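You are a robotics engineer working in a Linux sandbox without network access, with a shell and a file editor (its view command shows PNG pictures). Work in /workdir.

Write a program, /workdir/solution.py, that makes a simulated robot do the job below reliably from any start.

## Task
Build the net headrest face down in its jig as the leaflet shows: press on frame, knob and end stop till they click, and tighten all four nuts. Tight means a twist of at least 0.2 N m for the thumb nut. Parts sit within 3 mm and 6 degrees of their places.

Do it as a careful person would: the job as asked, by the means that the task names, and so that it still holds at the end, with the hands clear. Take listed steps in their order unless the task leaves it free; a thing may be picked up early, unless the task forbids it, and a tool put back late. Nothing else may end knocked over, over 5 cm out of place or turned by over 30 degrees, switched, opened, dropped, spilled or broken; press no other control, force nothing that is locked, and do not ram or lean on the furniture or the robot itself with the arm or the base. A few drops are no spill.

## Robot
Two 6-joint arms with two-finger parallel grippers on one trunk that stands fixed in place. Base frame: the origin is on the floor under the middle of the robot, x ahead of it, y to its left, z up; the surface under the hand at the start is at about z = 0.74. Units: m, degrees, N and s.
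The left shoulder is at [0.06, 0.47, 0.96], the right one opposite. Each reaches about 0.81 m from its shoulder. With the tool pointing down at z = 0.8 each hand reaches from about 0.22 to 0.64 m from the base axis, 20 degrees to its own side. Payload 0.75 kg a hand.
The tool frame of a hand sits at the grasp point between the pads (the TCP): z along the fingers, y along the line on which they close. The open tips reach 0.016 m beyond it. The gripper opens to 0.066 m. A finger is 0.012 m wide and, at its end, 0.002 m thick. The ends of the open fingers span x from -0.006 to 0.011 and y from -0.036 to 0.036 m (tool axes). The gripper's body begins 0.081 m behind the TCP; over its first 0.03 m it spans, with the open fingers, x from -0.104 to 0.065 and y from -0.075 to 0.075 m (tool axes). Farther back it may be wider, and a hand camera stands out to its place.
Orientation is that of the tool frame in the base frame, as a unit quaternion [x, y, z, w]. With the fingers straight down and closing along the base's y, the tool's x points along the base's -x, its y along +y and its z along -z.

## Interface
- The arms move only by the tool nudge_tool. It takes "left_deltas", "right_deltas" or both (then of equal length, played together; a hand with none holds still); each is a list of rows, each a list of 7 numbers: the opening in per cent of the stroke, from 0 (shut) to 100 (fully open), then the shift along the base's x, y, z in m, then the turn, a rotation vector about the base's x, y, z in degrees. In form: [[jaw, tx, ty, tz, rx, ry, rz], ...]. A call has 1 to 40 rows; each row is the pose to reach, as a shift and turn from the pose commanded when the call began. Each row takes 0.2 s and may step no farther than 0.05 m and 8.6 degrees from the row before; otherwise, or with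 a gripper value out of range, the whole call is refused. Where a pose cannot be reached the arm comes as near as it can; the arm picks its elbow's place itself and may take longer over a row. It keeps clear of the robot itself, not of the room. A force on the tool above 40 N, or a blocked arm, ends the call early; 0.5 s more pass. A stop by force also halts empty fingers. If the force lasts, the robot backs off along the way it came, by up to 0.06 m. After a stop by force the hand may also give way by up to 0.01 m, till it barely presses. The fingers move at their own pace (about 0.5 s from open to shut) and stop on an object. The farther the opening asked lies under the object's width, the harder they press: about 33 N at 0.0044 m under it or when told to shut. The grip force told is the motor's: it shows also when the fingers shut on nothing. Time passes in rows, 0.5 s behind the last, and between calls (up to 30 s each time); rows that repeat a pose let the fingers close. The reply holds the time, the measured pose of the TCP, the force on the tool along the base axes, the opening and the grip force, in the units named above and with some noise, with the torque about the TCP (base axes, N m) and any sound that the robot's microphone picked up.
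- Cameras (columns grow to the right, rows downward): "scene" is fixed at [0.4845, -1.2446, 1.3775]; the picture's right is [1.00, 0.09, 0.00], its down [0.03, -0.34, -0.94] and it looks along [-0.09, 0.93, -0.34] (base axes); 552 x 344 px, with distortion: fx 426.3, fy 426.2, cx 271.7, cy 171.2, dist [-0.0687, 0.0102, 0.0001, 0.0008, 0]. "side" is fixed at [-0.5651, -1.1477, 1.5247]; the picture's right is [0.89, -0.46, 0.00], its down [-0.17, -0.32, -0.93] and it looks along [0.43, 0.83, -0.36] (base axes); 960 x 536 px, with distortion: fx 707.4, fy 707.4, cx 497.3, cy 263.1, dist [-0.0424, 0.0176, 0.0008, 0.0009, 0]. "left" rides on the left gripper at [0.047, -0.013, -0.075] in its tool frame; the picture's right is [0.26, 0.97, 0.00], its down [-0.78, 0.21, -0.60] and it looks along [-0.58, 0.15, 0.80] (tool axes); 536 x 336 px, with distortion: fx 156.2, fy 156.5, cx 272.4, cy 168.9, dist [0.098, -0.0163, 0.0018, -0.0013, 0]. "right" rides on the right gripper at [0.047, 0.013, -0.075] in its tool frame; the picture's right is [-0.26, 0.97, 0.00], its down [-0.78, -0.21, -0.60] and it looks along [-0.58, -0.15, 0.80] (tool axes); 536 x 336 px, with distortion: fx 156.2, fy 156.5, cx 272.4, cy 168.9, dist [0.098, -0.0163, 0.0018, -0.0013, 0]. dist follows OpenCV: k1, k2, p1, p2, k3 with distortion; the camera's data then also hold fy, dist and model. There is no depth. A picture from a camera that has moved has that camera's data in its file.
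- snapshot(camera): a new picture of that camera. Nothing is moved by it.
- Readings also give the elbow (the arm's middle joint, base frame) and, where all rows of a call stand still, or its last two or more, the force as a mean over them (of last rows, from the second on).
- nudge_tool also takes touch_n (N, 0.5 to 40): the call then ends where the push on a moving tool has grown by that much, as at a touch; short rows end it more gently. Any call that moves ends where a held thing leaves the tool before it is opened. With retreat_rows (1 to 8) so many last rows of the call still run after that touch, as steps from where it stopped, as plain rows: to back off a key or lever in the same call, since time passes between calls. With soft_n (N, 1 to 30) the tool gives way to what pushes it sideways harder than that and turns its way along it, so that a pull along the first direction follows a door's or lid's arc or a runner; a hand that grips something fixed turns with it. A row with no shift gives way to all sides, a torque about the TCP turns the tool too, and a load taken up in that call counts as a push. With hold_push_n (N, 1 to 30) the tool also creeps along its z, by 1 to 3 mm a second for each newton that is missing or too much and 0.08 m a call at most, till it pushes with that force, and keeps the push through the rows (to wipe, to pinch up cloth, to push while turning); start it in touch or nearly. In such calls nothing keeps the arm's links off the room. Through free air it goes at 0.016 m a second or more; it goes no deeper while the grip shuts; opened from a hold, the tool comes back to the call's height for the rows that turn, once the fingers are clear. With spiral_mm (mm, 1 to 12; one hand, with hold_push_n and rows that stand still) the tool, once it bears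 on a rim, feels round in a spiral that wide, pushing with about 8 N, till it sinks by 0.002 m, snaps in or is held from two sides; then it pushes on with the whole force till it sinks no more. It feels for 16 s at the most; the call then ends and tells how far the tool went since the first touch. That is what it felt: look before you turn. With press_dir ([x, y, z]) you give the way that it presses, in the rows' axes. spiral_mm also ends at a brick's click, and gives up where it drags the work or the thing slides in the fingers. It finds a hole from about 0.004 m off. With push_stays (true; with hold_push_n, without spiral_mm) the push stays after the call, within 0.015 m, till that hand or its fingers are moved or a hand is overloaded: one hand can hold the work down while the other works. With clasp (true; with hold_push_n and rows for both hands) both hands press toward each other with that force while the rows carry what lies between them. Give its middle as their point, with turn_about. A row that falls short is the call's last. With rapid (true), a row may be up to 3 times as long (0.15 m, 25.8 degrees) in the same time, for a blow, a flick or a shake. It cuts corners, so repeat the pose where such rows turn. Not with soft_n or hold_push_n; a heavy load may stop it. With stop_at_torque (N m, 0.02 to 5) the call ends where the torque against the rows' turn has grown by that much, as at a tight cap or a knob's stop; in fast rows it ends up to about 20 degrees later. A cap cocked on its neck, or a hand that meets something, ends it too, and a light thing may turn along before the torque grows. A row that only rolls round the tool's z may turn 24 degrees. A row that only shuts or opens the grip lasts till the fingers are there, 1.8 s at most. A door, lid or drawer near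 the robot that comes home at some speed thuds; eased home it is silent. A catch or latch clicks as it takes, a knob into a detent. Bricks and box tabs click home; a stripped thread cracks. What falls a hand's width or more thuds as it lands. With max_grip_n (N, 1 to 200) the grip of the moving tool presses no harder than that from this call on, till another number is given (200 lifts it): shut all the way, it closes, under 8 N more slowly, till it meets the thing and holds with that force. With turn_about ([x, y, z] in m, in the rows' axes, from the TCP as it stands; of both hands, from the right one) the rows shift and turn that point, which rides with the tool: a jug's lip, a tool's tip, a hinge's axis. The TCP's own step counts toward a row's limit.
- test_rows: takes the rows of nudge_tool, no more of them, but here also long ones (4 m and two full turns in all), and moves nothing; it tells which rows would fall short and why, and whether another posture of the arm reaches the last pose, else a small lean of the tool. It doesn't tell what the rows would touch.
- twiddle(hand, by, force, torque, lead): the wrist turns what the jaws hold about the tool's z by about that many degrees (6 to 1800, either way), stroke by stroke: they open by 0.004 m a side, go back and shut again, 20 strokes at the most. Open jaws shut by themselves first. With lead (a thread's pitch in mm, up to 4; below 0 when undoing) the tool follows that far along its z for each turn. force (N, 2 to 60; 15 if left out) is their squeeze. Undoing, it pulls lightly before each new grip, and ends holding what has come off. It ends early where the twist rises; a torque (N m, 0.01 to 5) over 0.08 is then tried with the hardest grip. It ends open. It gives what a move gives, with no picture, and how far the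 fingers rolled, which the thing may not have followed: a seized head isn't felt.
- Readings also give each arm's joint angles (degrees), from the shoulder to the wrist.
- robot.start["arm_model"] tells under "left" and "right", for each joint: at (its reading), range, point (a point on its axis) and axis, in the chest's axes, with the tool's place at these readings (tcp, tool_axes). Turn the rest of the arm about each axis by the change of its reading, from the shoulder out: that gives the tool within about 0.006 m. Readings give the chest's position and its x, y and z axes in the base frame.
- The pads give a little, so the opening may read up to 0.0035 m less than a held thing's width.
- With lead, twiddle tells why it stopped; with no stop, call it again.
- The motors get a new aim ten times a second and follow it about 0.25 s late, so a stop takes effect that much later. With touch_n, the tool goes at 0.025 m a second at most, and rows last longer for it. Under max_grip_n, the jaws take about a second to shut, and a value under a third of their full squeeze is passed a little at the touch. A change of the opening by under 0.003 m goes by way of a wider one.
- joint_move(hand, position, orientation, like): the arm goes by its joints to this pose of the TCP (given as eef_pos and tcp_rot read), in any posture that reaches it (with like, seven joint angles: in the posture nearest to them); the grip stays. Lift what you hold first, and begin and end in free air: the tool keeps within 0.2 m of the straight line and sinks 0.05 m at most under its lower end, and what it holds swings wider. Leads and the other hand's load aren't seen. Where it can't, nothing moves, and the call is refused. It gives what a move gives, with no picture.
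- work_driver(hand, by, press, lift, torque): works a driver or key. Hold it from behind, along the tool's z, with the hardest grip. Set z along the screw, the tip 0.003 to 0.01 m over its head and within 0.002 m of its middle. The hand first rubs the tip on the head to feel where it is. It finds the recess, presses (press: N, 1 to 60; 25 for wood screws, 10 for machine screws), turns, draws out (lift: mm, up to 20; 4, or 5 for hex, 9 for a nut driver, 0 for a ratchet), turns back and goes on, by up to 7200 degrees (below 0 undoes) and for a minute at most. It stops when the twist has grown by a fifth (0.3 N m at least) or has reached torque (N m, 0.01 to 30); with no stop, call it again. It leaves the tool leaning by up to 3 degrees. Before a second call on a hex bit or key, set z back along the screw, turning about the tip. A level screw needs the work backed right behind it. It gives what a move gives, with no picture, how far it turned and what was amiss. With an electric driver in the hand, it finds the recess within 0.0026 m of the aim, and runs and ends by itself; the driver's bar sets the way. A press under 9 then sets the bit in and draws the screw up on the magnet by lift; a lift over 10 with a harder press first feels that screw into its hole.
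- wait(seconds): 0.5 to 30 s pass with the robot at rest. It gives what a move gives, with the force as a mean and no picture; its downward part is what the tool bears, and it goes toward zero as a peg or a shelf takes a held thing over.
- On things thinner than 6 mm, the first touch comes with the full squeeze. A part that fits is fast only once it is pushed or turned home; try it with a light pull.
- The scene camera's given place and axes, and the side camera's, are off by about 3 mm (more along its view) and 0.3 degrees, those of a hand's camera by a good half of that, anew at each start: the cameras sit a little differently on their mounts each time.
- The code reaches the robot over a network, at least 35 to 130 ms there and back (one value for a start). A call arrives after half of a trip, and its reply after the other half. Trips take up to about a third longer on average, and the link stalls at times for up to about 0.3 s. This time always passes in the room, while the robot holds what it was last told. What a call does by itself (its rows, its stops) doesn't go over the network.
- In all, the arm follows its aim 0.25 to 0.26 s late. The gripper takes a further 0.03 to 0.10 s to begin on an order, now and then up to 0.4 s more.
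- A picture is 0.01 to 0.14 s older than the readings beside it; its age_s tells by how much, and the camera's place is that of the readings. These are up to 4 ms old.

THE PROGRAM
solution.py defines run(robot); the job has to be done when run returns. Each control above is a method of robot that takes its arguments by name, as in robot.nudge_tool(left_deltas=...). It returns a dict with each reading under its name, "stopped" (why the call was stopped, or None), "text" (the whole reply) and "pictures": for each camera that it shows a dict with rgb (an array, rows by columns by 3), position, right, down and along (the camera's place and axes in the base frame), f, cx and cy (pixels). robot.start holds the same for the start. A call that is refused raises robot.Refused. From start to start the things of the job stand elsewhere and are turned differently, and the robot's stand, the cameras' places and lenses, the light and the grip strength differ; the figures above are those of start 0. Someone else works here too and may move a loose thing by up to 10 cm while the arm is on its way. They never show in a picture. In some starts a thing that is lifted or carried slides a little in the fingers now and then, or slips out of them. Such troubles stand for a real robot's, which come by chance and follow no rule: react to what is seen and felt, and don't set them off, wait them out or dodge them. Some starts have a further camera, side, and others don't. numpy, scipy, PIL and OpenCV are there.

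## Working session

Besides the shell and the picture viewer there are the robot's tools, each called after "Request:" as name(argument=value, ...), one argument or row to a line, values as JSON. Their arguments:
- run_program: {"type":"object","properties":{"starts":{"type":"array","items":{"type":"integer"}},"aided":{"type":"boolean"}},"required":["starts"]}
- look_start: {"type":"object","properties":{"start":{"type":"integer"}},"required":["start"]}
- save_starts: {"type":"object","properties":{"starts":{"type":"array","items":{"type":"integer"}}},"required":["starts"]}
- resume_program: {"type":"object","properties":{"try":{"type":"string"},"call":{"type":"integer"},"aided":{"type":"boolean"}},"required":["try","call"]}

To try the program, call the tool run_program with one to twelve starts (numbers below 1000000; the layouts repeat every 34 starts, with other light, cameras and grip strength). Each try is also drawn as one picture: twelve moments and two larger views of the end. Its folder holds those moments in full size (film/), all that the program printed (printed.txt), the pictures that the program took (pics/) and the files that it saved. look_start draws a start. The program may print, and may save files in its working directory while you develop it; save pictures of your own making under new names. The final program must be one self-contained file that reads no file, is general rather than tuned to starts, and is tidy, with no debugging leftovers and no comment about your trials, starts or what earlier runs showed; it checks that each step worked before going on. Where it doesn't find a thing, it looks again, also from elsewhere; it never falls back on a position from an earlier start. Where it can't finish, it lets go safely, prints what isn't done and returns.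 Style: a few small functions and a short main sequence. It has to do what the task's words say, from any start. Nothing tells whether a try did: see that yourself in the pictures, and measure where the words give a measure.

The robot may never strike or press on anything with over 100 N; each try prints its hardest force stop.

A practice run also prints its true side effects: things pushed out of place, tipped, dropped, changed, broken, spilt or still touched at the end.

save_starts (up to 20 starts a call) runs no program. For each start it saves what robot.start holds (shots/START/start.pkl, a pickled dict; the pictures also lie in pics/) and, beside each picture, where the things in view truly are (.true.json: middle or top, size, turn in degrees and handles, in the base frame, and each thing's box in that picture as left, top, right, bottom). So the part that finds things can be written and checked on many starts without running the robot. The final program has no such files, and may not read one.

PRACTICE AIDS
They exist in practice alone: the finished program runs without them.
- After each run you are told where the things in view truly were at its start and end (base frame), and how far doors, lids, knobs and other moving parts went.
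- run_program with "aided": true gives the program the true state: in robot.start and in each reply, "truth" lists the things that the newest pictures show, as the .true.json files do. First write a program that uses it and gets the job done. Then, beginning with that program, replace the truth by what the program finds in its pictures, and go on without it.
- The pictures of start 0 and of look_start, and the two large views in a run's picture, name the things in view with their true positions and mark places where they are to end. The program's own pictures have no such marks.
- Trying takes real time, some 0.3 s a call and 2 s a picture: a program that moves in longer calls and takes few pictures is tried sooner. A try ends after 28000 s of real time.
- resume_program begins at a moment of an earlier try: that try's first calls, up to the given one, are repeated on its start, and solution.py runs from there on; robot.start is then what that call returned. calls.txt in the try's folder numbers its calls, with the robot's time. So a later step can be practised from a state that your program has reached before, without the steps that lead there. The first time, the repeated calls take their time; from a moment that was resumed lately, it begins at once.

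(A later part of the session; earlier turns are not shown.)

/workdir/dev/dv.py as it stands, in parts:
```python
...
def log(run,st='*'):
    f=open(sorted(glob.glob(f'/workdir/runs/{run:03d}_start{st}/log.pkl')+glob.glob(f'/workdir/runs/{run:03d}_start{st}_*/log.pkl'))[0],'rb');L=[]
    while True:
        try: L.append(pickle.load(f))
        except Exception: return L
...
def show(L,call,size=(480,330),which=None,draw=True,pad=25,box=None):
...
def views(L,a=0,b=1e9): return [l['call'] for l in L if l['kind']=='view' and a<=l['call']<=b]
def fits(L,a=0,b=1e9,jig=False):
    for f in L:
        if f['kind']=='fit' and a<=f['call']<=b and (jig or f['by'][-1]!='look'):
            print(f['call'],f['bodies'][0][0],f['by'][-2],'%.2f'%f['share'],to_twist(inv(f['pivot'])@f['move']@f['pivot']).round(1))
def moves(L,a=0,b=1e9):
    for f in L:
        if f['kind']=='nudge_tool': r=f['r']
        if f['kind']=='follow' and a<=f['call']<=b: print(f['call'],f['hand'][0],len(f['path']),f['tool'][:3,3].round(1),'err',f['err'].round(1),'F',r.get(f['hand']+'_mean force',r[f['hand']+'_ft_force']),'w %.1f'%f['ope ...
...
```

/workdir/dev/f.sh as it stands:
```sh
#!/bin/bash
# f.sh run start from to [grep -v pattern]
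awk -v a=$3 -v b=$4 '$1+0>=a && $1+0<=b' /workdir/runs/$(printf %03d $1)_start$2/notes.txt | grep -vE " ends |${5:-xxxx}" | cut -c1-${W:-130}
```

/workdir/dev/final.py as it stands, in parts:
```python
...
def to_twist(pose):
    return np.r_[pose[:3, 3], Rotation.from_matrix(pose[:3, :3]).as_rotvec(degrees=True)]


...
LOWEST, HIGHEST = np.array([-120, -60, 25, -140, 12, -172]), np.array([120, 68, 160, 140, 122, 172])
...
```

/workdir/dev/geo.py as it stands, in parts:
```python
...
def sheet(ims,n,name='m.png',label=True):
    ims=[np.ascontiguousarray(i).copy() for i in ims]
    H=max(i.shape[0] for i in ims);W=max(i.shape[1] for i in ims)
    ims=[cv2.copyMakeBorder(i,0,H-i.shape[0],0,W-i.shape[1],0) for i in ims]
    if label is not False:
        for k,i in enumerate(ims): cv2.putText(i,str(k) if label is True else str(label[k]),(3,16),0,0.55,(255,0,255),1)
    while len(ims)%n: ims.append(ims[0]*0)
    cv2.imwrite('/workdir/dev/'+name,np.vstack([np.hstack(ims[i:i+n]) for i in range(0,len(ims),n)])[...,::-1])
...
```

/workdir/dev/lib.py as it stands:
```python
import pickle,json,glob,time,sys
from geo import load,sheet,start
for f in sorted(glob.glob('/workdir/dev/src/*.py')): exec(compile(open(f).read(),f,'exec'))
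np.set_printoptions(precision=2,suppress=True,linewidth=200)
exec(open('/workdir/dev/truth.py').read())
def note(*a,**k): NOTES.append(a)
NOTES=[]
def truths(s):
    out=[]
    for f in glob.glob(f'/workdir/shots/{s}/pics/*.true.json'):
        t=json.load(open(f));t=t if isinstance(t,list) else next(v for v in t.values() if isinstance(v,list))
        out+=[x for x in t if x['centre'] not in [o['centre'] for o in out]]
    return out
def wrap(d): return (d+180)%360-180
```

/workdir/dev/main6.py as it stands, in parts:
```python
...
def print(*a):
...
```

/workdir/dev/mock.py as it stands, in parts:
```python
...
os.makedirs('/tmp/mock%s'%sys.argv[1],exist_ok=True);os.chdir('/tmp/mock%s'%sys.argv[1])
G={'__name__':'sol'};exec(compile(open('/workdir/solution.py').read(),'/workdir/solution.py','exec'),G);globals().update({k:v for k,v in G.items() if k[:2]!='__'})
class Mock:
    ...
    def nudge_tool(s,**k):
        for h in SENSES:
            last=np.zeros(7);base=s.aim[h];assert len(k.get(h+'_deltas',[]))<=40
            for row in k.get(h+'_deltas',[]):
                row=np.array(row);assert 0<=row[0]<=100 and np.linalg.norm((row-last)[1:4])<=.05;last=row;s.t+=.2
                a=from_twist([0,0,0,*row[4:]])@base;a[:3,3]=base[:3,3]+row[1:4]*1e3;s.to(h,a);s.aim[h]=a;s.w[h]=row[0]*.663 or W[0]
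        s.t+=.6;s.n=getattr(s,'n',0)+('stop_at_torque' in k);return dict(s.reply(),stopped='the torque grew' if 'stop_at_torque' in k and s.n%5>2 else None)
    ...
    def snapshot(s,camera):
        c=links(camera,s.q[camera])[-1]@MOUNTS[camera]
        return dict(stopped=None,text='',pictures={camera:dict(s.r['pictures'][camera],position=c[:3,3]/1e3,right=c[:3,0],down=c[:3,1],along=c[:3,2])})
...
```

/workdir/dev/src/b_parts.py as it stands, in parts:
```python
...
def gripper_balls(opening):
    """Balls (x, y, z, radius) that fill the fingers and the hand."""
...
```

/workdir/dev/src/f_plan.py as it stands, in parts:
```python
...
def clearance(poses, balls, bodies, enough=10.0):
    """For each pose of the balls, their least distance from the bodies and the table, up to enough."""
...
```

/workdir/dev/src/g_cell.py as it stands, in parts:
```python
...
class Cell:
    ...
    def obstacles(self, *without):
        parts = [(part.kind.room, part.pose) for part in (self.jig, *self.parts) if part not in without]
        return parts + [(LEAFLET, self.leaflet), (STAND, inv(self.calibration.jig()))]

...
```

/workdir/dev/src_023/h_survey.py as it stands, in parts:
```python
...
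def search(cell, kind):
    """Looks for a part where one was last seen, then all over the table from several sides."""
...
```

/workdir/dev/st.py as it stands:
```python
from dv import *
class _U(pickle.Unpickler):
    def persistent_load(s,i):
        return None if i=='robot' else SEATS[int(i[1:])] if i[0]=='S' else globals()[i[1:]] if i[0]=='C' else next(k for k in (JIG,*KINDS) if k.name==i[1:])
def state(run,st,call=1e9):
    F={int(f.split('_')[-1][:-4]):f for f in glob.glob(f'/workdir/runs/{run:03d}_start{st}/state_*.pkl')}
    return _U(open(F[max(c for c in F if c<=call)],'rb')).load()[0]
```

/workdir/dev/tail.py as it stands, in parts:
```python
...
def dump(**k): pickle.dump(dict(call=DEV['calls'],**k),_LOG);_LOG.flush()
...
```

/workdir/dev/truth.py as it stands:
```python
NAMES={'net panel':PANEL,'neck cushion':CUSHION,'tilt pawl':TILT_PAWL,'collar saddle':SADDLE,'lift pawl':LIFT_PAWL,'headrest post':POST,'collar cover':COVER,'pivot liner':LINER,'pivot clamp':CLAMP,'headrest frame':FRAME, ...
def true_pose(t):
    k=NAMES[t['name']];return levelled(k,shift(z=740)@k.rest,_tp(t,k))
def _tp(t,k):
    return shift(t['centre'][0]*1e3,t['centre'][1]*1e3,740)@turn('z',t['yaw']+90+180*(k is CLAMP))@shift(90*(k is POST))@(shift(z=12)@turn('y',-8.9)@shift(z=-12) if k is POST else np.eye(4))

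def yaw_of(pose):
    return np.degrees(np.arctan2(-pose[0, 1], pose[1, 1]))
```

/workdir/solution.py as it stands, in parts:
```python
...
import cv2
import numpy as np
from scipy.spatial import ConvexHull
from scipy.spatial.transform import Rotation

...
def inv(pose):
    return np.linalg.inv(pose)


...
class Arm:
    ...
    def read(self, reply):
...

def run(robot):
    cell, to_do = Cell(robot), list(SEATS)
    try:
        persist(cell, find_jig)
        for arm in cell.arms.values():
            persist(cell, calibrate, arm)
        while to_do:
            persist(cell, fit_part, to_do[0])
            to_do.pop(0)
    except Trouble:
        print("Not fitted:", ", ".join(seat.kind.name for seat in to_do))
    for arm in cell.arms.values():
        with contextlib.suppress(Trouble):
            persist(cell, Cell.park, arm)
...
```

```bash
cd /workdir/dev; grep -n "def sheet" -A6 lib.py; python - <<'P'
from st import *
L=log(31,143);print(views(L,360,368));fits(L,364,367,True);moves(L,360,366)
sheet([show(L,364,which=1,pad=40),show(L,367,which=2,pad=30),show(L,367,which=2,pad=30,draw=False),show(L,367)],2)
P
```

```text
[361, 364, 367]
364 jig sight 0.83 [-0.4 -0.4 -0.  -0.   0.2  0.2]
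364 liner track_held 0.76 [ 1.   0.9 -0.2  0.1  1.6  0.3]
364 liner track_held 0.76 [ 1.2  0.8 -0.9  0.2  3.   0.5]
364 frame find_seat 0.57 [ 0.5  0.2  0.1 -0.  -0.  -0. ]
367 jig sits_right 0.84 [ 0.1  0.3 -0.3  0.1 -0.  -0. ]
367 frame find_seat 0.54 [ 0.7  0.3 -0.  -0.  -0.   0.2]
367 liner shown_by 0.87 [-0.9 -0.8 -2.1 -1.5 -2.1 -0.6]
360 l 2 [-43.8  48.   74.6] err [-0.7 -1.1 -1.  -0.2 -0.1  0.3] F [-4.3, 2.8, 2.9] w 23.6
362 l 4 [-43.6  48.6  67.3] err [-0.7 -0.3  2.   0.1  0.1  0.2] F [-7.4, 4.5, 2.4] w 23.6
363 l 1 [-42.6  48.   71.2] err [ 1.  -0.6  2.2 -0.  -0.1  0. ] F [10.9, -7.0, -5.4] w 23.6
366 l 5 [-39.7  47.9 114.8] err [ 2.8  0.2  1.   0.3 -0.2  0.3] F [5.6, -3.1, -5.0] w 31.6
```

View /workdir/dev/m.png

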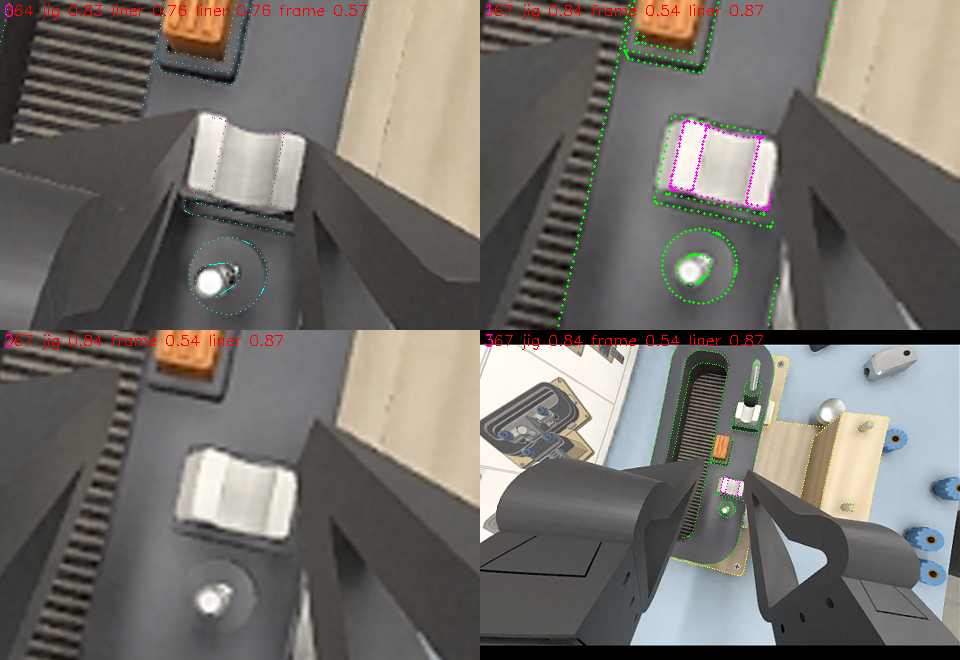

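```bash
cd /workdir/dev; W=140 ./f.sh 31 130 488 560 "seen|at grip" | head -50; echo; W=140 ./f.sh 31 138 660 732 "seen|at grip|held" | head -50
```

```text
491 1099s width 24.40 26.00 [-0.2 0.5 -1.0 0.5 0.1 -0.1]
493 1101s held [-0.7 0.3 -0.3 -0.5 -1.5 -0.1] 0.74 [-0.6 0.2 -0.6 -0.6 -3.2 -0.1] 0.76
496 1111s held [-0.9 0.2 -0.1 -0.2 -1.6 -0.0] 0.73 [-1.0 0.2 -0.1 -0.3 -3.6 -0.0] 0.75
498 1113s held [-0.8 0.2 -0.2 0.0 -1.1 -0.0] 0.72 [-0.7 0.1 -0.4 0.2 -2.3 0.0] 0.72
500 1115s held [-0.9 0.2 -0.0 0.1 -1.6 0.0] 0.71 [-0.9 0.2 -0.0 0.3 -3.0 0.0] 0.73
501 1117s in [0.0 0.0] [0.1 0.2 6.9 0.1 0.2 0.2] 12
503 1119s held [-0.8 0.1 -0.3 0.2 -1.8 0.0] 0.70 [-0.7 0.0 -0.6 0.4 -2.6 0.0] 0.70
503 1119s down [-0.3 0.2 7.1 0.2 0.1 0.3] 5 0
506 1122s rest [0.5 0.1 1.1 0.7 -1.0 -0.0] 0.67
506 1122s strokes left 17 [0.4 0.1 -0.9]
511 1142s turn 24.20 16 [-0.9 -4.7 7.5 -0.9 -0.9 -0.2] 0.22 False
514 1149s TROUBLE a thumb nut doesn't screw down
514 1149s truth [-41.0 64.0 85.0] 29.00 0 [78.0 92.0]
514 1149s truth [-43.0 -64.0 79.0] -75.00 0 [72.0 86.0]
514 1149s truth [-211.0 408.0 7.0] -75.00 0 [0.0 14.0]
514 1149s == step 13 thumb nut cpu 114
517 1153s rest [0.2 0.0 2.3 1.5 0.2 -0.1] 0.08
525 1189s rest [-0.5 0.3 6.2 -0.9 0.8 0.0] 0.05
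525 1189s TROUBLE the thumb nut doesn't sit right
525 1189s truth [27.0 98.0 25.0] 124.00 90 [12.0 39.0]
525 1189s truth [-43.0 -64.0 79.0] -75.00 0 [72.0 86.0]
525 1189s == step 13 thumb nut cpu 116
533 1220s fallen thumb nut 81:0.99-0.20 102:1.00-0.19 [27.5 96.8 26.2]
539 1246s fallen thumb nut 100:1.13-0.05 81:1.09-0.21 [27.8 96.6 27.1]
539 1246s found fallen thumb nut 1.13 [27.7 96.6 27.2] 99.61
539 1246s truth [27.0 98.0 25.0] 124.00 90 [12.0 39.0]
539 1246s truth [-43.0 -64.0 79.0] -75.00 0 [72.0 86.0]
539 1246s plan thumb nut left 26.26 [-10.0 14.4 7.1] [30.0 90.0 0.0] [58.9 433.3 12.6]
543 1278s TROUBLE the thumb nut isn't where it was
543 1278s truth [27.0 98.0 25.0] 124.00 90 [12.0 39.0]
543 1278s truth [-43.0 -64.0 79.0] -75.00 0 [72.0 86.0]
543 1278s == step 13 thumb nut cpu 151
551 1312s fallen thumb nut 79:0.99-0.13 102:0.97-0.16 [28.5 96.3 26.1]
559 1348s fallen thumb nut 64:0.77-0.02 118:0.80-0.17 [28.6 95.7 25.7]
559 1348s truth [27.0 98.0 25.0] 124.00 90 [12.0 39.0]
559 1348s truth [-43.0 -64.0 79.0] -75.00 0 [72.0 86.0]

662 1524s turn 24.30 12 [0.6 0.4 -0.1 0.1 -0.0 -0.1] 0.22 False
666 1534s turn 24.30 12 [1.4 0.0 1.1 0.2 -0.1 0.3] 0.22 False
670 1545s turn 24.30 12 [0.7 -0.2 -0.5 0.0 0.2 0.1] 0.22 False
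674 1555s turn 24.30 12 [0.8 0.1 0.1 0.1 0.0 0.4] 0.22 False
678 1564s REPLY nudge_tool stopped in row 6 (right hand): the torque grew by the amount asked; the commanded pose is now the measured one | 
679 1565s turn 24.30 5 [1.0 -1.7 1.1 -0.3 0.4 0.2] 0.22 True
683 1575s REPLY nudge_tool stopped in row 11 (right hand): the torque grew by the amount asked; the commanded pose is now the measured one |
684 1575s turn 24.30 2 [0.3 0.4 0.4 -0.5 -1.1 -2.8] 0.32 True
686 1579s turned 2212.50
687 1579s rest [1.1 -0.2 0.0 1.0 -0.1 -0.0] 0.66
687 1579s truth [-46.0 -223.0 7.0] 38.00 0 [0.0 14.0]
687 1579s truth [57.0 -247.0 7.0] 226.00 0 [0.0 14.0]
687 1579s == step 13 thumb nut cpu 171
687 1579s plan thumb nut left 1.13 [7.6 0.0 20.0] [-0.0 0.0 -148.0] [-42.1 64.3 72.0]
697 1606s width 24.60 26.00 [0.6 1.0 -0.1 0.2 0.1 0.1]
706 1620s in [0.0 0.0] [-0.7 -0.2 3.3 -0.0 0.4 0.1] 12
708 1622s down [-0.1 -0.1 4.1 -0.1 0.1 -0.1] 5 0
711 1625s rest [0.3 0.1 -4.7 -0.4 0.5 0.0] 0.78
711 1625s strokes left 9 [0.6 -0.2 -0.8]
715 1637s TROUBLE a thumb nut doesn't screw down
715 1637s truth [-46.0 -223.0 7.0] 38.00 0 [0.0 14.0]
715 1637s truth [57.0 -247.0 7.0] 226.00 0 [0.0 14.0]
715 1637s == step 13 thumb nut cpu 175
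718 1640s rest [-0.6 -0.0 -6.9 -0.9 -2.3 0.1] 0.54
726 1675s rest [-0.3 -0.0 -8.0 0.4 -1.6 -0.1] 0.66
726 1675s strokes left 9 [0.6 -0.2 -0.8]
730 1686s TROUBLE a thumb nut doesn't screw down
730 1686s truth [-46.0 -223.0 7.0] 38.00 0 [0.0 14.0]
730 1686s truth [57.0 -247.0 7.0] 226.00 0 [0.0 14.0]
730 1686s == step 13 thumb nut cpu 177
```

```bash
cd /workdir/dev; python - <<'P'
from st import *
L=log(31,130);print(views(L,503,518));fits(L,503,517,True);moves(L,503,517)
A=[show(L,506,which=2,pad=40),show(L,508,which=1,pad=0),show(L,517)]
L=log(31,138);print(views(L,700,730));fits(L,705,718,True);moves(L,705,717)
A+=[show(L,708,which=1,pad=40),show(L,711,which=2,pad=40),show(L,718,which=2,pad=40)]
sheet(A,3)
P
```

```text
[503, 506, 508, 517]
503 jig sight 0.75 [ 0.1  0.1  0.4  0.  -0.  -0. ]
503 thumb nut track_held 0.70 [-0.8  0.1 -0.3  0.2 -1.8  0. ]
503 thumb nut track_held 0.70 [-0.7  0.  -0.6  0.4 -2.6  0. ]
503 frame find_seat 0.41 [ 1.6 -1.4 -0.7  0.1  0.  -0.6]
506 jig sits_right 0.78 [ 0.2 -0.  -0.2  0.  -0.  -0. ]
506 frame find_seat 0.49 [ 1.1 -1.1 -0.7  0.1  0.  -0.6]
506 thumb nut shown_by 0.67 [ 0.5  0.1  1.1  0.7 -1.  -0. ]
508 jig tighten 0.58 [ 0.6 -1.  -0.3 -0.2 -0.2  0.2]
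508 frame find_seat 0.48 [ 0.6 -0.5 -0.2  0.  -0.  -0.6]
517 jig sits_right 0.59 [ 0.2 -0.4 -0.2  0.  -0.3  0.1]
517 frame find_seat 0.56 [ 1.7 -1.1 -0.3  0.   0.  -1.1]
517 thumb nut shown_by 0.08 [ 0.2  0.   2.3  1.5  0.2 -0.1]
505 l 5 [-44.2  64.7 138.3] err [ 0.5  0.2  0.5  0.  -0.1  0.3] F [1.9, -2.2, -4.2] w 32.3
507 l 32 [-47.   63.4 127.1] err [-1.6 -0.  -0.9  0.1 -0.1  0.1] F [1.6, -1.4, 2.8] w 36.3
509 l 5 [-44.9  61.8 102. ] err [ 0.1 -1.1  2.3  0.4 -0.2  0.2] F [-0.6, -0.7, 2.9] w 36.3
511 l 32 [-41.5  62.5 107.2] err [ 1.2 -7.1 17.5 -1.7 -1.6 -0.1] F [-8.0, 5.7, 11.0] w 24.2
513 l 17 [-44.7  62.  100.9] err [ 0.2 -0.9  1.5 -0.2 -0.2 -0. ] F [-7.1, 10.1, -0.1] w 37.2
516 l 5 [-44.5  61.6 143.4] err [ 0.2 -0.4  1.1 -0.1 -0.1 -0.1] F [0.9, -2.1, -3.8] w 7.9
[701, 703, 705, 708, 711, 713, 718, 721, 724, 726, 728]
705 jig sight 0.80 [ 0.4  0.1 -0.2  0.1 -0.1 -0.1]
705 thumb nut track_held 0.69 [-0.8 -0.   0.8  0.2 -0.6  0.2]
705 thumb nut track_held 0.70 [-1.2  0.1  1.5  0.2 -3.3  0.1]
705 frame find_seat 0.59 [ 0.6 -1.  -0.4  0.1  0.  -0.2]
708 jig sight 0.81 [ 0.4  0.2  0.4  0.1 -0.1 -0.1]
708 thumb nut track_held 0.70 [-0.9 -0.1  0.7  0.1 -0.6  0.1]
708 thumb nut track_held 0.71 [-1.3 -0.1  1.6  0.  -1.2 -0. ]
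708 frame find_seat 0.57 [ 0.4 -1.1 -0.8  0.1  0.  -0.2]
711 jig sits_right 0.79 [ 0.4 -0.1  0.2  0.  -0.1 -0. ]
711 frame find_seat 0.57 [ 0.2 -0.9 -0.4  0.1  0.  -0.2]
711 thumb nut shown_by 0.78 [ 0.3  0.1 -4.7 -0.4  0.5  0. ]
713 jig tighten 0.81 [ 0.2 -0.1 -0.1  0.1  0.1  0. ]
713 frame find_seat 0.67 [ 1.8 -0.6 -0.4  0.1  0.1 -0.5]
718 jig sits_right 0.93 [ 0.1 -0.  -0.  -0.   0.   0. ]
718 frame find_seat 0.58 [ 0.1 -0.4 -0.4  0.  -0.  -0.2]
718 thumb nut shown_by 0.54 [-0.6 -0.  -6.9 -0.9 -2.3  0.1]
706 l 3 [-48.9  65.6  95.8] err [-0.6 -0.2 -1.7 -0.   0.4  0.1] F [-4.1, 3.5, 3.0] w 24.6
707 l 1 [-48.5  65.6  96.2] err [ 0.4  0.  -1.3  0.1  0.1 -0.2] F [5.8, -5.4, -3.9] w 24.6
710 l 5 [-47.4  63.2 141. ] err [ 0.4 -1.4  1.4 -0.1  0.  -0.1] F [0.3, 0.1, -5.4] w 32.4
712 l 29 [-49.2  65.2 127.8] err [-0.7 -0.8 -0.  -0.2  0.2 -0.1] F [-5.3, 7.0, 1.5] w 36.5
714 l 5 [-47.   65.5  99.5] err [-0.3  0.1 -0.1 -0.1  0.2 -0.1] F [-0.3, 0.2, 2.8] w 36.5
717 l 5 [-46.4  63.1 143.8] err [ 0.8 -2.1  3.8 -0.3 -0.2 -0.1] F [-0.9, 1.9, -4.2] w 23.5
```

View /workdir/dev/m.png

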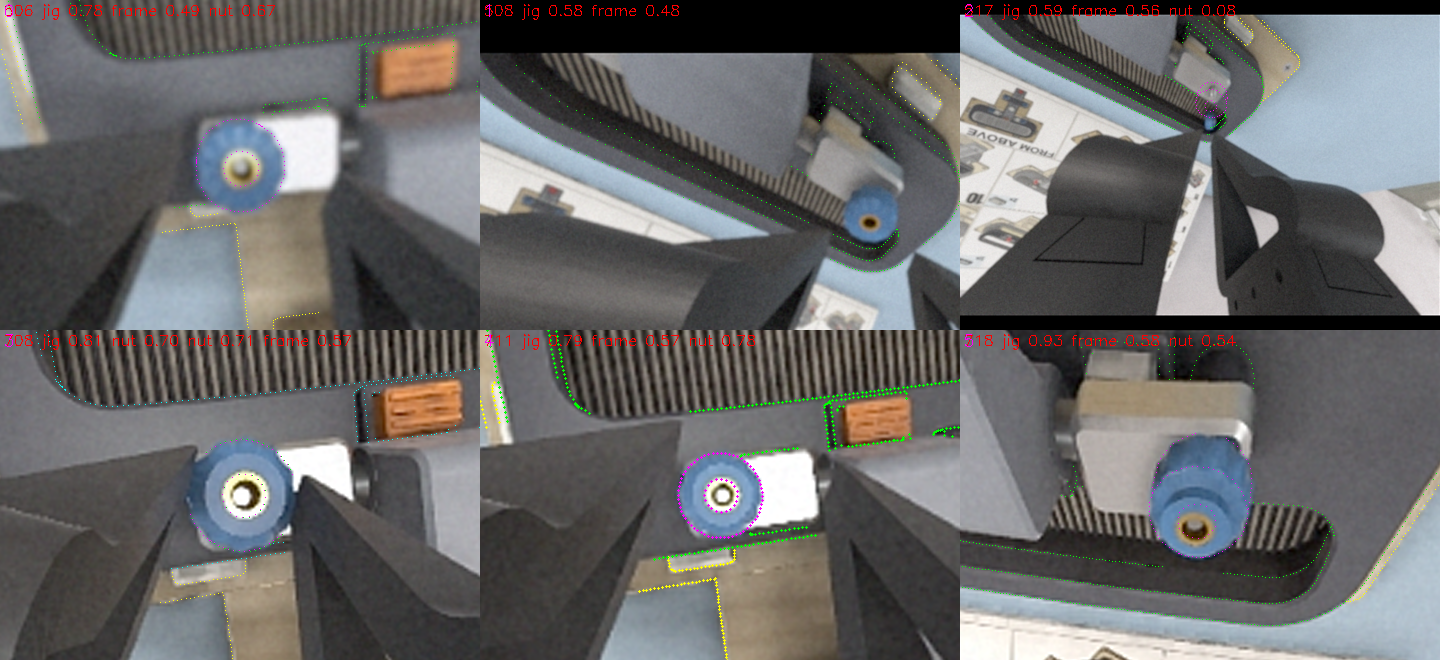

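```bash
cd /workdir/dev; cat > nz.py <<'E'
import glob,re,numpy as np,sys
R=[]
for f in sorted(glob.glob('/workdir/runs/0*_start*/notes.txt')):
    if int(f.split('/')[-2][:3])<int(sys.argv[1]): continue
    k=None;cur=None
    for l in open(f):
        m=re.search(r'== step \d+ (.*) cpu',l)
        if m: k=m.group(1);cur=dict(run=f.split('/')[-2],call=l.split()[0],turns=[]);R.append(cur) if k=='thumb nut' else 0
        if k!='thumb nut': continue
        V=[np.array(x.split(),float) for x in re.findall(r'\[([-\d. ]*)\]',l)]
        if ' in [' in l: cur['in']=V[1][2]
        if ' down [' in l: cur['down']=V[0][2]
        if ' rest [' in l: cur.setdefault('rest',V[0][2])
        if ' turn ' in l and V: cur['turns'].append(V[0][:3])
        if ' turned ' in l: cur['turned']=float(l.split()[-1])
R=[r for r in R if 'rest' in r and 'in' in r]
print(len(R))
for k in('in','down','rest'): print(k,np.percentile([r[k] for r in R],[0,1,5,25,50,75,95,100]))
for r in R:
    T=np.array(r['turns']).reshape(-1,3)
    if r['in']<4.2 or r['rest']<-2 or len(T) and (T[:,2].max()>4 or np.hypot(*T.T[:2]).max()>4) or r.get('turned',2200)>2500 or r.get('turned',2200)<2100: print(r['run'],r['call'],r['in'],r['down'],r['rest'],r.get('turned'),len(T),T[:,2].round(0)[:8] if len(T) else '',np.hypot(*T.T[:2]).max().round(1) if len(T) else '')
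E
python nz.py 26; python - <<'P'
from st import *
L=log(31,130);cell=state(31,130,520);arm=cell.arms['left']
f=[f for f in L if f['kind']=='follow' and f['call']==511][0]
print(f.keys());print(np.array(f['path'])[[0,10,20,-1]].round(1));print(LOWEST,HIGHEST)
r=[e for e in L if e['kind']=='nudge_tool' and e['call']==511][0]['r'];print(r['left_joint angles'],r['text'][:300])
print(to_twist(cell.leaflet).round(1))
t=f['tool'];print(t.round(2))
for (s,p),n in zip(cell.obstacles(),[q.kind.name for q in (cell.jig,*cell.parts)]+['leaflet','stand']):
    c=clearance(t[None],gripper_balls(24.2),[(s,p)],40)[0]
    if c<39: print(n,c.round(1))
P
```

```text
180
in [ 3.3    4.232  4.7    5.5    6.     6.5    7.605 10.1  ]
down [1.7   3.837 4.59  5.4   6.    6.3   7.3   9.   ]
rest [-4.7   -3.121 -1.405 -0.5    0.     0.5    1.6    2.4  ]
027_start64 414 6.2 6.2 0.1 None 1 [8.] 5.0
027_start71 935 6.5 6.2 -0.7 2940.0 40 [-3. -1. -1. -1.  0. -0. -1. -1.] 4.6
029_start101 436 5.9 6.1 -0.5 2220.0 14 [-1.  0.  1.  1. -0. -0. -1. -2.] 6.1
029_start68 394 5.3 6.0 -0.2 2205.0 14 [-0.  1. -0. -1. -0. -0. -1. -4.] 6.1
029_start68 482 5.6 5.6 1.4 2385.0 22 [ 0.  0. -1.  0.  1. -0. -0.  1.] 14.9
029_start69 579 6.2 4.0 -1.1 2190.0 14 [-2. -0. -1. -0. -0. -1. -0. -0.] 6.9
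029_start69 667 6.2 7.3 -3.2 None 0  
029_start76 699 6.6 5.6 -2.4 2250.0 28 [-1.  2.  1.  0. -0.  1. -0. -0.] 1.5
029_start76 873 4.9 1.7 -3.1 2625.0 28 [-2. -1.  1.  1.  1.  0.  0.  0.] 4.5
029_start76 1190 4.4 5.1 1.5 2227.5 14 [ 1. -1. -0. -0.  1.  0. -0. -0.] 7.4
029_start79 707 6.0 5.9 1.0 2227.5 16 [ 1.  3. -0.  1.  1.  0. -0. -0.] 6.6
029_start83 457 5.1 5.5 0.1 2235.0 14 [ 0. -0.  1. -1.  1. -1. -1. -1.] 5.4
029_start83 547 6.0 6.0 0.1 2212.5 20 [-0.  1.  1.  1.  1.  0.  0. -0.] 4.4
029_start84 374 5.9 6.0 0.5 2182.5 19 [-1. -2.  0. -0.  3. -1. -1.  0.] 5.6
029_start92 403 5.4 6.1 0.4 2220.0 19 [-1. -1.  0.  0. -1. -0. -0. -0.] 4.1
029_start95 607 7.1 6.2 1.6 2227.5 14 [-2.  1.  0.  1. -0. -0.  0. -2.] 4.0
029_start95 922 6.3 6.3 -2.2 2242.5 14 [-0.  1. -0. -0. -0. -1.  1. -0.] 4.7
030_start107 662 6.0 6.3 1.7 2250.0 15 [-0.  1.  0.  0.  0. -0. -0. -0.] 7.6
030_start109 669 6.8 5.4 0.4 3660.0 72 [-4.  1. -6. -6. -1. -1. -6. -2.] 4.7
030_start115 508 6.5 6.3 -0.0 2775.0 35 [-1.  3.  2.  1.  0.  1.  2.  1.] 1.9
030_start115 914 5.3 5.6 -0.9 2242.5 15 [-2. -1. -0.  1. -1. -1.  0. -1.] 4.4
031_start124 653 3.6 3.6 -0.6 2355.0 20 [ 1.  1. -0.  0. -0. -1.  1. -1.] 2.8
031_start130 483 6.9 7.1 1.1 None 1 [8.] 4.8
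031_start133 711 4.6 4.4 0.1 2797.5 27 [-1. -0.  1.  0. -1. -0. -1. -0.] 5.4
031_start138 687 3.3 4.1 -4.7 None 0  
dict_keys(['call', 'kind', 'hand', 'q0', 'path', 'q', 'aim', 'trim', 'free', 'held', 'err', 'tool', 'opening'])
[[-52.5  56.6  44.6  24.3  72.8 -70.4]
 [-48.3  46.8  64.5  13.1  51.  -28.7]
 [-42.5  46.8  64.4 -10.1  51.1  26.9]
 [-38.1  58.3  42.1 -21.5  75.2  71.8]]
[-120  -60   25 -140   12 -172] [120  68 160 140 122 172]
[38.5, 56.7, 0.0, 42.3, 21.9, 74.4, -72.0] clock: 1141.8
left_eef_pos: [0.4891, 0.0372, 0.8439]
left_tcp_rot: [0.782, 0.592, -0.162, 0.108]
left_ft_force: [-8.0, 5.7, 11.0]
left_wrist_torque: [-0.06, -0.19, 0.1]
left_width: 0.0242
left_grasp_force: 33.4
left_joint angles: [38.5, 56.7, 0.0, 42.3, 21.9, 74.4, -72.0]
left_elbow: [0.2821, 0.2939
[161. -15.   0.   0.   0.  -8.]
[[  0.25   0.96  -0.09 -41.55]
 [  0.88  -0.26  -0.41  62.55]
 [ -0.42   0.02  -0.91 107.19]
 [  0.     0.     0.     1.  ]]
liner 29.7
frame 9.1
tilt pawl 37.9
clamp 16.8
post 26.0
thumb nut -1.7
```

```bash
cd /workdir/dev; python - <<'P'
from st import *
np.set_printoptions(suppress=True,linewidth=160)
L=log(31,130)
for e in L:
    if e['kind']=='nudge_tool' and 509<=e['call']<=514:
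        r=e['r'];print(e['call'],r['clock'],r['left_eef_pos'],r['left_ft_force'],r['left_wrist_torque'],r['left_width'],r['text'].split('chest axes')[1][60:])
        if e['call']==511:
            rows=np.array(e['args']['left_deltas']);print((rows*[1,1e3,1e3,1e3,1,1,1]).round(1));pickle.dump(e['args'],open('/workdir/dev/rows.pkl','wb'))
L=log(27,64);moves(L,435,446)
f=[f for f in L if f['kind']=='follow' and 435<f['call']<446 and len(f['path'])>14]
for g in f: print(g['call'],np.array(g['path'])[[0,len(g['path'])//2,-1]].round(0))
P
grep -n "^510 \|^511 \|^509 " ../runs/031_start130/calls.txt
```

```text
509 1132.9 [0.4905, 0.0386, 0.843] [-0.6, -0.7, 2.9] [0.11, 0.17, 0.09] 0.0363 
510 1134.0 [0.4918, 0.0373, 0.8479] [7.5, -8.0, 2.9] [0.11, 0.15, 0.07] 0.0242 
511 1141.8 [0.4891, 0.0372, 0.8439] [-8.0, 5.7, 11.0] [-0.06, -0.19, 0.1] 0.0242 
[[   0.    -0.4    2.    -0.6   -0.1    0.6   -3.9]
 [   0.    -1.     3.4   -5.3   -0.1    0.9   -7.7]
 [   0.    -1.     3.8   -5.7    0.     1.1  -11.5]
 [   0.    -1.     4.1   -6.2    0.2    1.2  -15.3]
 [   0.    -1.1    4.4   -6.7    0.3    1.4  -19.1]
 [   0.    -1.1    4.6   -7.1    0.4    1.6  -22.9]
 [   0.    -1.2    4.9   -7.6    0.4    1.7  -26.8]
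 [   0.    -1.3    5.1   -8.1    0.5    1.9  -30.6]
 [   0.    -1.4    5.3   -8.5    0.6    2.1  -34.4]
 [   0.    -1.6    5.5   -8.9    0.7    2.3  -38.3]
 [   0.    -1.7    5.6   -9.3    0.7    2.5  -42.1]
 [   0.    -1.9    5.8   -9.7    0.8    2.7  -46. ]
 [   0.    -2.1    5.8  -10.1    0.8    2.9  -49.8]
 [   0.    -2.3    5.9  -10.3    0.8    3.   -53.7]
 [   0.    -2.4    5.9  -10.6    0.8    3.2  -57.6]
 [   0.    -2.6    5.9  -10.8    0.8    3.4  -61.4]
 [   0.    -2.5    5.6  -15.6    0.9    4.   -65.3]
 [   0.    -3.7    6.6  -26.1    1.     5.1  -69.2]
 [   0.    -3.8    6.5  -26.2    0.9    5.2  -73.1]
 [   0.    -3.9    6.5  -26.2    0.8    5.3  -76.9]
 [   0.    -3.9    6.5  -26.1    0.8    5.4  -80.8]
 [   0.    -3.9    6.5  -26.     0.7    5.5  -84.6]
 [   0.    -3.8    6.5  -25.9    0.7    5.6  -88.5]
 [   0.    -3.7    6.5  -25.8    0.6    5.6  -92.3]
 [   0.    -3.5    6.6  -25.6    0.6    5.7  -96.1]
 [   0.    -3.3    6.7  -25.5    0.6    5.7  -99.9]
 [   0.    -3.1    6.9  -25.3    0.6    5.8 -103.6]
 [   0.    -2.8    7.   -25.2    0.6    5.8 -107.4]
 [   0.    -2.5    7.1  -25.     0.6    5.9 -111.2]
 [   0.    -2.2    7.3  -24.8    0.6    5.9 -114.9]
 [   0.    -1.9    7.5  -24.7    0.6    6.  -118.6]
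 [   0.    -1.7    7.6  -24.6    0.7    6.  -120.7]
 [   0.    -1.6    7.6  -24.5    0.7    6.1 -121.9]
 [   0.    -1.5    7.7  -24.5    0.7    6.1 -122.4]
 [   0.    -1.5    7.7  -24.5    0.7    6.1 -122.4]]
512 1143.0 [0.4894, 0.04, 0.8338] [8.0, -6.1, -1.9] [0.04, 0.02, -0.02] 0.0372 
513 1147.6 [0.4907, 0.0388, 0.8418] [-7.1, 10.1, -0.1] [-0.16, -0.03, -0.09] 0.0372 
514 1148.8 [0.4906, 0.0386, 0.8424] [6.8, -7.2, 0.1] [0.1, 0.15, 0.07] 0.0 
435 r 1 [-42.9 -67.6  99. ] err [-0.1  0.   1.3  0.1  0.2 -0.3] F [-8.0, -5.6, -1.2] w 24.8
438 r 5 [-41.1 -65.9 148.1] err [-0.2  0.7  2.2  0.3  0.   0.2] F [5.7, 4.4, -3.6] w 32.8
440 r 32 [-40.8 -68.7 128.6] err [ 1.3 -0.9  0.6 -0.6  0.2 -0.1] F [-6.8, -3.3, 1.2] w 36.7
442 r 5 [-39.8 -67.3 101.6] err [ 1.1 -0.1  1.9 -0.4  0.1 -0.1] F [-4.3, -2.8, 2.0] w 36.7
444 r 26 [-39.4 -63.6 107.5] err [ 5.  -0.4 11.9  1.  -0.7  0.4] F [-10.0, -11.9, 4.5] w 24.8
446 r 16 [-39.4 -67.2 103.3] err [ 1.5 -0.   3.9  0.3 -0.5  0. ] F [-14.0, -8.8, 0.2] w 36.7
440 [[ 39.  56.  33.   7.  75. 154.]
 [ 37.  58.  32.  15.  76.  34.]
 [ 35.  59.  34.  21.  74. -63.]]
444 [[ 35.  59.  38.  21.  69. -61.]
 [ 42.  51.  56.  -1.  50.   1.]
 [ 47.  61.  36. -20.  71.  55.]]
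509:509 1132.9 s nudge_tool
510:510 1134.0 s nudge_tool
511:511 1141.8 s nudge_tool
```

```bash
cd /workdir/dev; python - <<'P'
from st import *
L=log(31,130)
A={e['call']:e['args'] for e in L if e['kind']=='nudge_tool' and 509<=e['call']<=514}
print(np.round(A[510]['left_deltas'][0],4))
open('/workdir/dev/x_head.py','w').write('import numpy as np\nfrom scipy.spatial.transform import Rotation as R\nA='+repr({k:np.round(v['left_deltas'],6).tolist() for k,v in A.items()})+'''
def say(t,r): print(t,np.round(np.array(r['left_eef_pos'])*1e3,1),r['left_ft_force'],r['left_width'])
def rel(a,b): return [b[0],*np.subtract(b[1:4],a[1:4]),*(R.from_rotvec(b[4:],degrees=True)*R.from_rotvec(a[4:],degrees=True).inv()).as_rotvec(degrees=True)]
def nut(robot):
    r=robot.snapshot(camera='left')
    print([(t['centre'],t['tilt'],t['yaw']) for t in r['truth'] if t['name']=='thumb nut' and t['centre'][1]>0 and t['centre'][0]>.45])
''')
open('/workdir/solution.py','w').write(open('/workdir/dev/x_head.py').read()+'''
def run(robot):
    say('start',robot.start);nut(robot)
    say('shut',robot.nudge_tool(left_deltas=A[510]));nut(robot)
    base=[0]*7;i=0
    for n in (2,4,8,12,16,20,26,35):
        say(n,robot.nudge_tool(left_deltas=[rel(base,r) for r in A[511][i:n]]));base=A[511][n-1];i=n;nut(robot)
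''')
P
```

```text
[ 0.    0.   -0.    0.01 -0.77 -0.71 -0.01]
```

Request:
resume_program(
  try="031_start130",
  call=509,
  aided=true,
)

```text
start 130: the program ran to its end; ended at 1146 s after 19 calls; force stops 0; side effects: head nut0 is still touched; picture: runs/032_start130/film.png
truly, at the start (base frame, m): net panel middle [0.48, 0.2, 0.751], turned 7.0 degrees; neck cushion middle [0.57, -0.322, 0.751], turned 16.0 degrees; tilt pawl middle [0.438, -0.156, 0.747], turned 144.0 degrees; collar saddle middle [0.572, -0.22, 0.77], turned -153.0 degrees; lift pawl middle [0.327, -0.384, 0.746], turned 177.0 degrees; headrest post middle [0.483, -0.425, 0.752], turned -90.0 degrees; collar cover middle [0.355, -0.246, 0.746], turned -131.0 degrees; pivot liner middle [0.635, -0.125, 0.748], turned -43.0 degrees; pivot clamp middle [0.309, -0.039, 0.746], turned -180.0 degrees; pivot liner middle [0.322, -0.488, 0.748], turned 60.0 degrees; pivot clamp middle [0.281, 0.258, 0.746], turned -128.0 degrees; headrest frame middle [0.531, 0.419, 0.769], turned -147.0 degrees; coat knob middle [0.325, 0.072, 0.754], turned -107.0 degrees; end stop middle [0.254, -0.241, 0.747], turned -115.0 degrees; thumb nut middle [0.267, 0.02, 0.747], turned -140.0 degrees; thumb nut middle [0.297, -0.122, 0.747], turned -9.0 degrees
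truly, at the end (base frame, m): net panel middle [0.53, -0.031, 0.761], turned -90.0 degrees; neck cushion middle [0.503, -0.031, 0.763], turned 90.0 degrees; tilt pawl middle [0.509, -0.031, 0.79], turned -91.0 degrees; collar saddle middle [0.38, -0.03, 0.826], turned -90.0 degrees; lift pawl middle [0.379, -0.03, 0.81], turned -90.0 degrees; headrest post middle [0.398, -0.03, 0.813], turned -90.0 degrees; collar cover middle [0.38, -0.029, 0.839], turned -90.0 degrees; pivot liner middle [0.488, -0.071, 0.791], turned -90.0 degrees; pivot clamp middle [0.488, -0.082, 0.805], turned -91.0 degrees; pivot liner middle [0.488, 0.01, 0.791], turned -90.0 degrees; pivot clamp middle [0.488, 0.023, 0.805], turned 88.0 degrees; headrest frame middle [0.53, -0.031, 0.795], turned -91.0 degrees; coat knob middle [0.325, 0.072, 0.754], turned -107.0 degrees; end stop middle [0.254, -0.241, 0.747], turned -115.0 degrees; thumb nut middle [0.489, 0.034, 0.824], turned 180.0 degrees; thumb nut middle [0.487, -0.094, 0.819], turned -165.0 degrees
start [490.6  38.6 843.2] [-0.2, 0.1, 3.5] 0.0363
[([0.489, 0.034, 0.825], 0, -61.0)]
shut [491.   38.1 845.2] [1.3, -1.3, -0.6] 0.0242
[([0.49, 0.034, 0.828], 0, -61.0)]
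2 [490.7  39.4 841.1] [7.4, -10.2, 3.6] 0.0242
[([0.489, 0.034, 0.825], 0, -68.0)]
4 [490.   40.2 840.4] [7.7, -11.9, 2.8] 0.0242
[([0.489, 0.034, 0.825], 0, -76.0)]
8 [490.   40.9 838.9] [5.9, -8.1, 2.7] 0.0242
[([0.489, 0.034, 0.825], 0, -91.0)]
12 [489.6  41.3 837.7] [6.3, -7.6, 3.5] 0.0242
[([0.489, 0.034, 0.825], 0, -106.0)]
16 [488.7  41.5 836.7] [6.4, -6.9, 1.1] 0.0242
[([0.489, 0.034, 0.824], 0, -121.0)]
20 [488.4  41.5 836.5] [-7.4, 7.0, 9.0] 0.0242
[([0.489, 0.034, 0.824], 0, -136.0)]
26 [489.   41.6 836.7] [-8.1, 6.3, 8.5] 0.0242
[([0.489, 0.034, 0.824], 0, -158.0)]
35 [491.2  41.9 837.4] [-9.6, 8.8, 7.3] 0.0242
[([0.489, 0.034, 0.824], 0, 180.0)]
```

```bash
cd /workdir/dev; cat x_head.py > ../solution.py; cat >> ../solution.py <<'E'
def run(robot):
    say('start',robot.start);nut(robot)
    for off in (0,-2,-3.5,2.5):
      for mode in ('keep','neutral'):
        d=[off*.7e-3,-off*.7e-3]
        robot.nudge_tool(left_deltas=[[56,*d,z,0,0,0] for z in (.015,.03,.03)])
        say((off,mode),robot.nudge_tool(left_deltas=[[56,0,0,-z,0,0,0] for z in (.012,.018,.024,.027,.029,.03,.03)]))
        r=[0]*7 if mode=='keep' else A[510][0]
        say('shut',robot.nudge_tool(left_deltas=[r]*3));nut(robot)
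        robot.nudge_tool(left_deltas=[rel(r,[56,-d[0],-d[1],0,0,0,0])]*3)
E
```

```text
(no output)
```

Request:
resume_program(
  try="031_start130",
  call=509,
  aided=true,
)

```text
start 130: the program ran to its end; ended at 1178 s after 41 calls; force stops 0; side effects: none; picture: runs/033_start130/film.png
truly, at the start (base frame, m): net panel middle [0.48, 0.2, 0.751], turned 7.0 degrees; neck cushion middle [0.57, -0.322, 0.751], turned 16.0 degrees; tilt pawl middle [0.438, -0.156, 0.747], turned 144.0 degrees; collar saddle middle [0.572, -0.22, 0.77], turned -153.0 degrees; lift pawl middle [0.327, -0.384, 0.746], turned 177.0 degrees; headrest post middle [0.483, -0.425, 0.752], turned -90.0 degrees; collar cover middle [0.355, -0.246, 0.746], turned -131.0 degrees; pivot liner middle [0.635, -0.125, 0.748], turned -43.0 degrees; pivot clamp middle [0.309, -0.039, 0.746], turned -180.0 degrees; pivot liner middle [0.322, -0.488, 0.748], turned 60.0 degrees; pivot clamp middle [0.281, 0.258, 0.746], turned -128.0 degrees; headrest frame middle [0.531, 0.419, 0.769], turned -147.0 degrees; coat knob middle [0.325, 0.072, 0.754], turned -107.0 degrees; end stop middle [0.254, -0.241, 0.747], turned -115.0 degrees; thumb nut middle [0.267, 0.02, 0.747], turned -140.0 degrees; thumb nut middle [0.297, -0.122, 0.747], turned -9.0 degrees
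truly, at the end (base frame, m): net panel middle [0.53, -0.031, 0.761], turned -90.0 degrees; collar saddle middle [0.38, -0.03, 0.826], turned -90.0 degrees; headrest post middle [0.397, -0.03, 0.813], turned -90.0 degrees; collar cover middle [0.38, -0.029, 0.839], turned -90.0 degrees; pivot liner middle [0.488, -0.071, 0.791], turned -91.0 degrees; pivot clamp middle [0.488, -0.082, 0.805], turned -90.0 degrees; pivot liner middle [0.488, 0.009, 0.791], turned -90.0 degrees; pivot clamp middle [0.488, 0.021, 0.805], turned 89.0 degrees; headrest frame middle [0.53, -0.031, 0.795], turned -90.0 degrees; coat knob middle [0.325, 0.072, 0.754], turned -107.0 degrees; thumb nut middle [0.488, 0.034, 0.825], turned -82.0 degrees; thumb nut middle [0.487, -0.095, 0.819], turned -165.0 degrees; thumb nut middle [0.319, 0.378, 0.747], turned -165.0 degrees; thumb nut middle [0.322, 0.017, 0.747], turned -31.0 degrees; leaflet middle [0.786, -0.05, 0.873], turned -97.0 degrees
start [490.6  38.6 843.2] [-0.2, 0.1, 3.5] 0.0363
[([0.489, 0.034, 0.825], 0, -61.0)]
(0, 'keep') [491.   38.4 841.9] [-0.3, -0.5, 2.4] 0.0363
shut [491.1  38.5 841. ] [3.3, -6.3, 5.9] 0.0242
[([0.489, 0.033, 0.825], 0, -61.0)]
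(0, 'neutral') [490.5  40.6 838.8] [-5.5, 7.3, 0.9] 0.0372
shut [491.   38.9 844.5] [-2.5, 4.4, -1.1] 0.0242
[([0.49, 0.034, 0.831], 1, -61.0)]
(-2, 'keep') [488.8  41.6 840.4] [1.6, -2.5, 1.4] 0.0372
shut [488.2  39.6 840.1] [1.3, -3.5, 2.8] 0.0242
[([0.487, 0.035, 0.825], 0, -61.0)]
(-2, 'neutral') [489.2  41.5 839.7] [1.4, -2.0, 2.1] 0.0372
shut [489.4  40.2 840.5] [-0.9, 0.9, 0.5] 0.0242
[([0.487, 0.035, 0.826], 1, -61.0)]
(-3.5, 'keep') [487.5  42.4 839.2] [-0.1, 1.4, 2.4] 0.0374
shut [488.   40.3 839.4] [0.2, -1.0, 1.6] 0.0246
[([0.487, 0.035, 0.825], 1, -68.0)]
(-3.5, 'neutral') [488.2  42.5 836.4] [2.8, -3.7, 1.0] 0.0365
shut [487.8  40.2 839.2] [-0.3, 0.0, -3.7] 0.0249
[([0.487, 0.036, 0.827], 1, -76.0)]
(2.5, 'keep') [492.6  38.6 840.5] [-1.7, 2.0, 2.0] 0.0367
shut [493.4  39.2 840.3] [-5.0, 6.3, 2.9] 0.0246
[([0.488, 0.034, 0.825], 0, -79.0)]
(2.5, 'neutral') [493.9  38.9 841.8] [1.0, -1.8, 2.6] 0.0367
shut [493.7  39.  843.8] [0.7, -2.0, -0.3] 0.0244
[([0.487, 0.033, 0.827], 0, -82.0)]
```

```bash
cd /workdir/dev; cat > jw.py <<'E'
from st import *
np.set_printoptions(suppress=True,linewidth=160,precision=1)
D={'shut':[],'open':[],'nshut':[],'nopen':[]}
for d in sorted(glob.glob('/workdir/runs/031_start*')):
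    L=log(31,d.split('start')[-1]);prev=None
    for e in L:
        if e['kind'] in('nudge_tool','joint_move') and isinstance(e.get('r'),dict):
            if e['kind']=='nudge_tool' and prev:
                h='left' if 'left_deltas' in e['args'] else 'right';rows=np.array(e['args'][h+'_deltas']);r=e['r']
                if len(rows)==3 and np.allclose(rows[0],rows[2]):
                    dz=(np.array(r[h+'_eef_pos'])-prev[h+'_eef_pos'])*1e3
                    nut=abs(rows[0,0]-55.8)<.1 or rows[0,0]==0 and abs(prev[h+'_width']-.037)<.001 and abs(r[h+'_width']-.0245)<.001
                    D['n'*nut+('shut' if rows[0,0]==0 else 'open')].append(dz)
            prev=e['r']
for k,v in D.items():
    v=np.array(v);print(k,len(v),'dz',np.percentile(v[:,2],[0,1,5,25,50,75,95,99,100]),'lat',np.percentile(np.hypot(*v.T[:2]),[50,95,99]))
E
python jw.py; grep -h -B1 closer ../runs/031*/notes.txt | grep -v "^--" | python -c "
import sys,re,numpy as np
V=np.array([re.search(r'\[(.*)\]',l).group(1).split() for l in sys.stdin],float).reshape(-1,2,6)
n=np.linalg.norm(V[...,:3],axis=2);print(len(V),np.percentile(n,[5,25,50,75,95,100],axis=0).T.round(1));print(np.percentile(V[...,2],[0,5,25,50,75,95,100],axis=0).T.round(1))"
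```

```text
61 [[1.9 2.2 2.5 2.9 3.6 4.4]
 [0.5 1.  1.3 2.1 2.9 6.2]]
[[-3.  -2.1 -0.9  1.3  1.8  2.9  3.8]
 [-5.5 -2.1 -0.4  0.4  0.9  1.9  4.1]]Traceback (most recent call last):
  File "/workdir/dev/jw.py", line 13, in <module>
    D['n'*nut+('shut' if rows[0,0]==0 else 'open')].append(dz)
      ~~~^~~~
TypeError: can't multiply sequence by non-int of type 'numpy.bool'
```

```bash
cd /workdir/dev; sed -i "s/'n'\*nut/'n'*int(nut)/" jw.py; python jw.py
```

```text
shut 276 dz [-1.2 -0.8 -0.4 -0.1  0.   0.2  1.3  2.1  3.4] lat [0.4 1.4 2.3]
open 277 dz [-4.7 -3.9 -2.4 -0.3  0.1  0.6  3.   6.7  8.9] lat [0.5 1.8 3.2]
nshut 701 dz [-2.  -0.9 -0.2  0.   0.1  0.3  1.1  2.   4.9] lat [0.3 1.  1.8]
nopen 700 dz [-10.1  -7.4  -5.   -1.    0.    0.7   3.2   4.6   7.9] lat [0.9 2.2 2.7]
```

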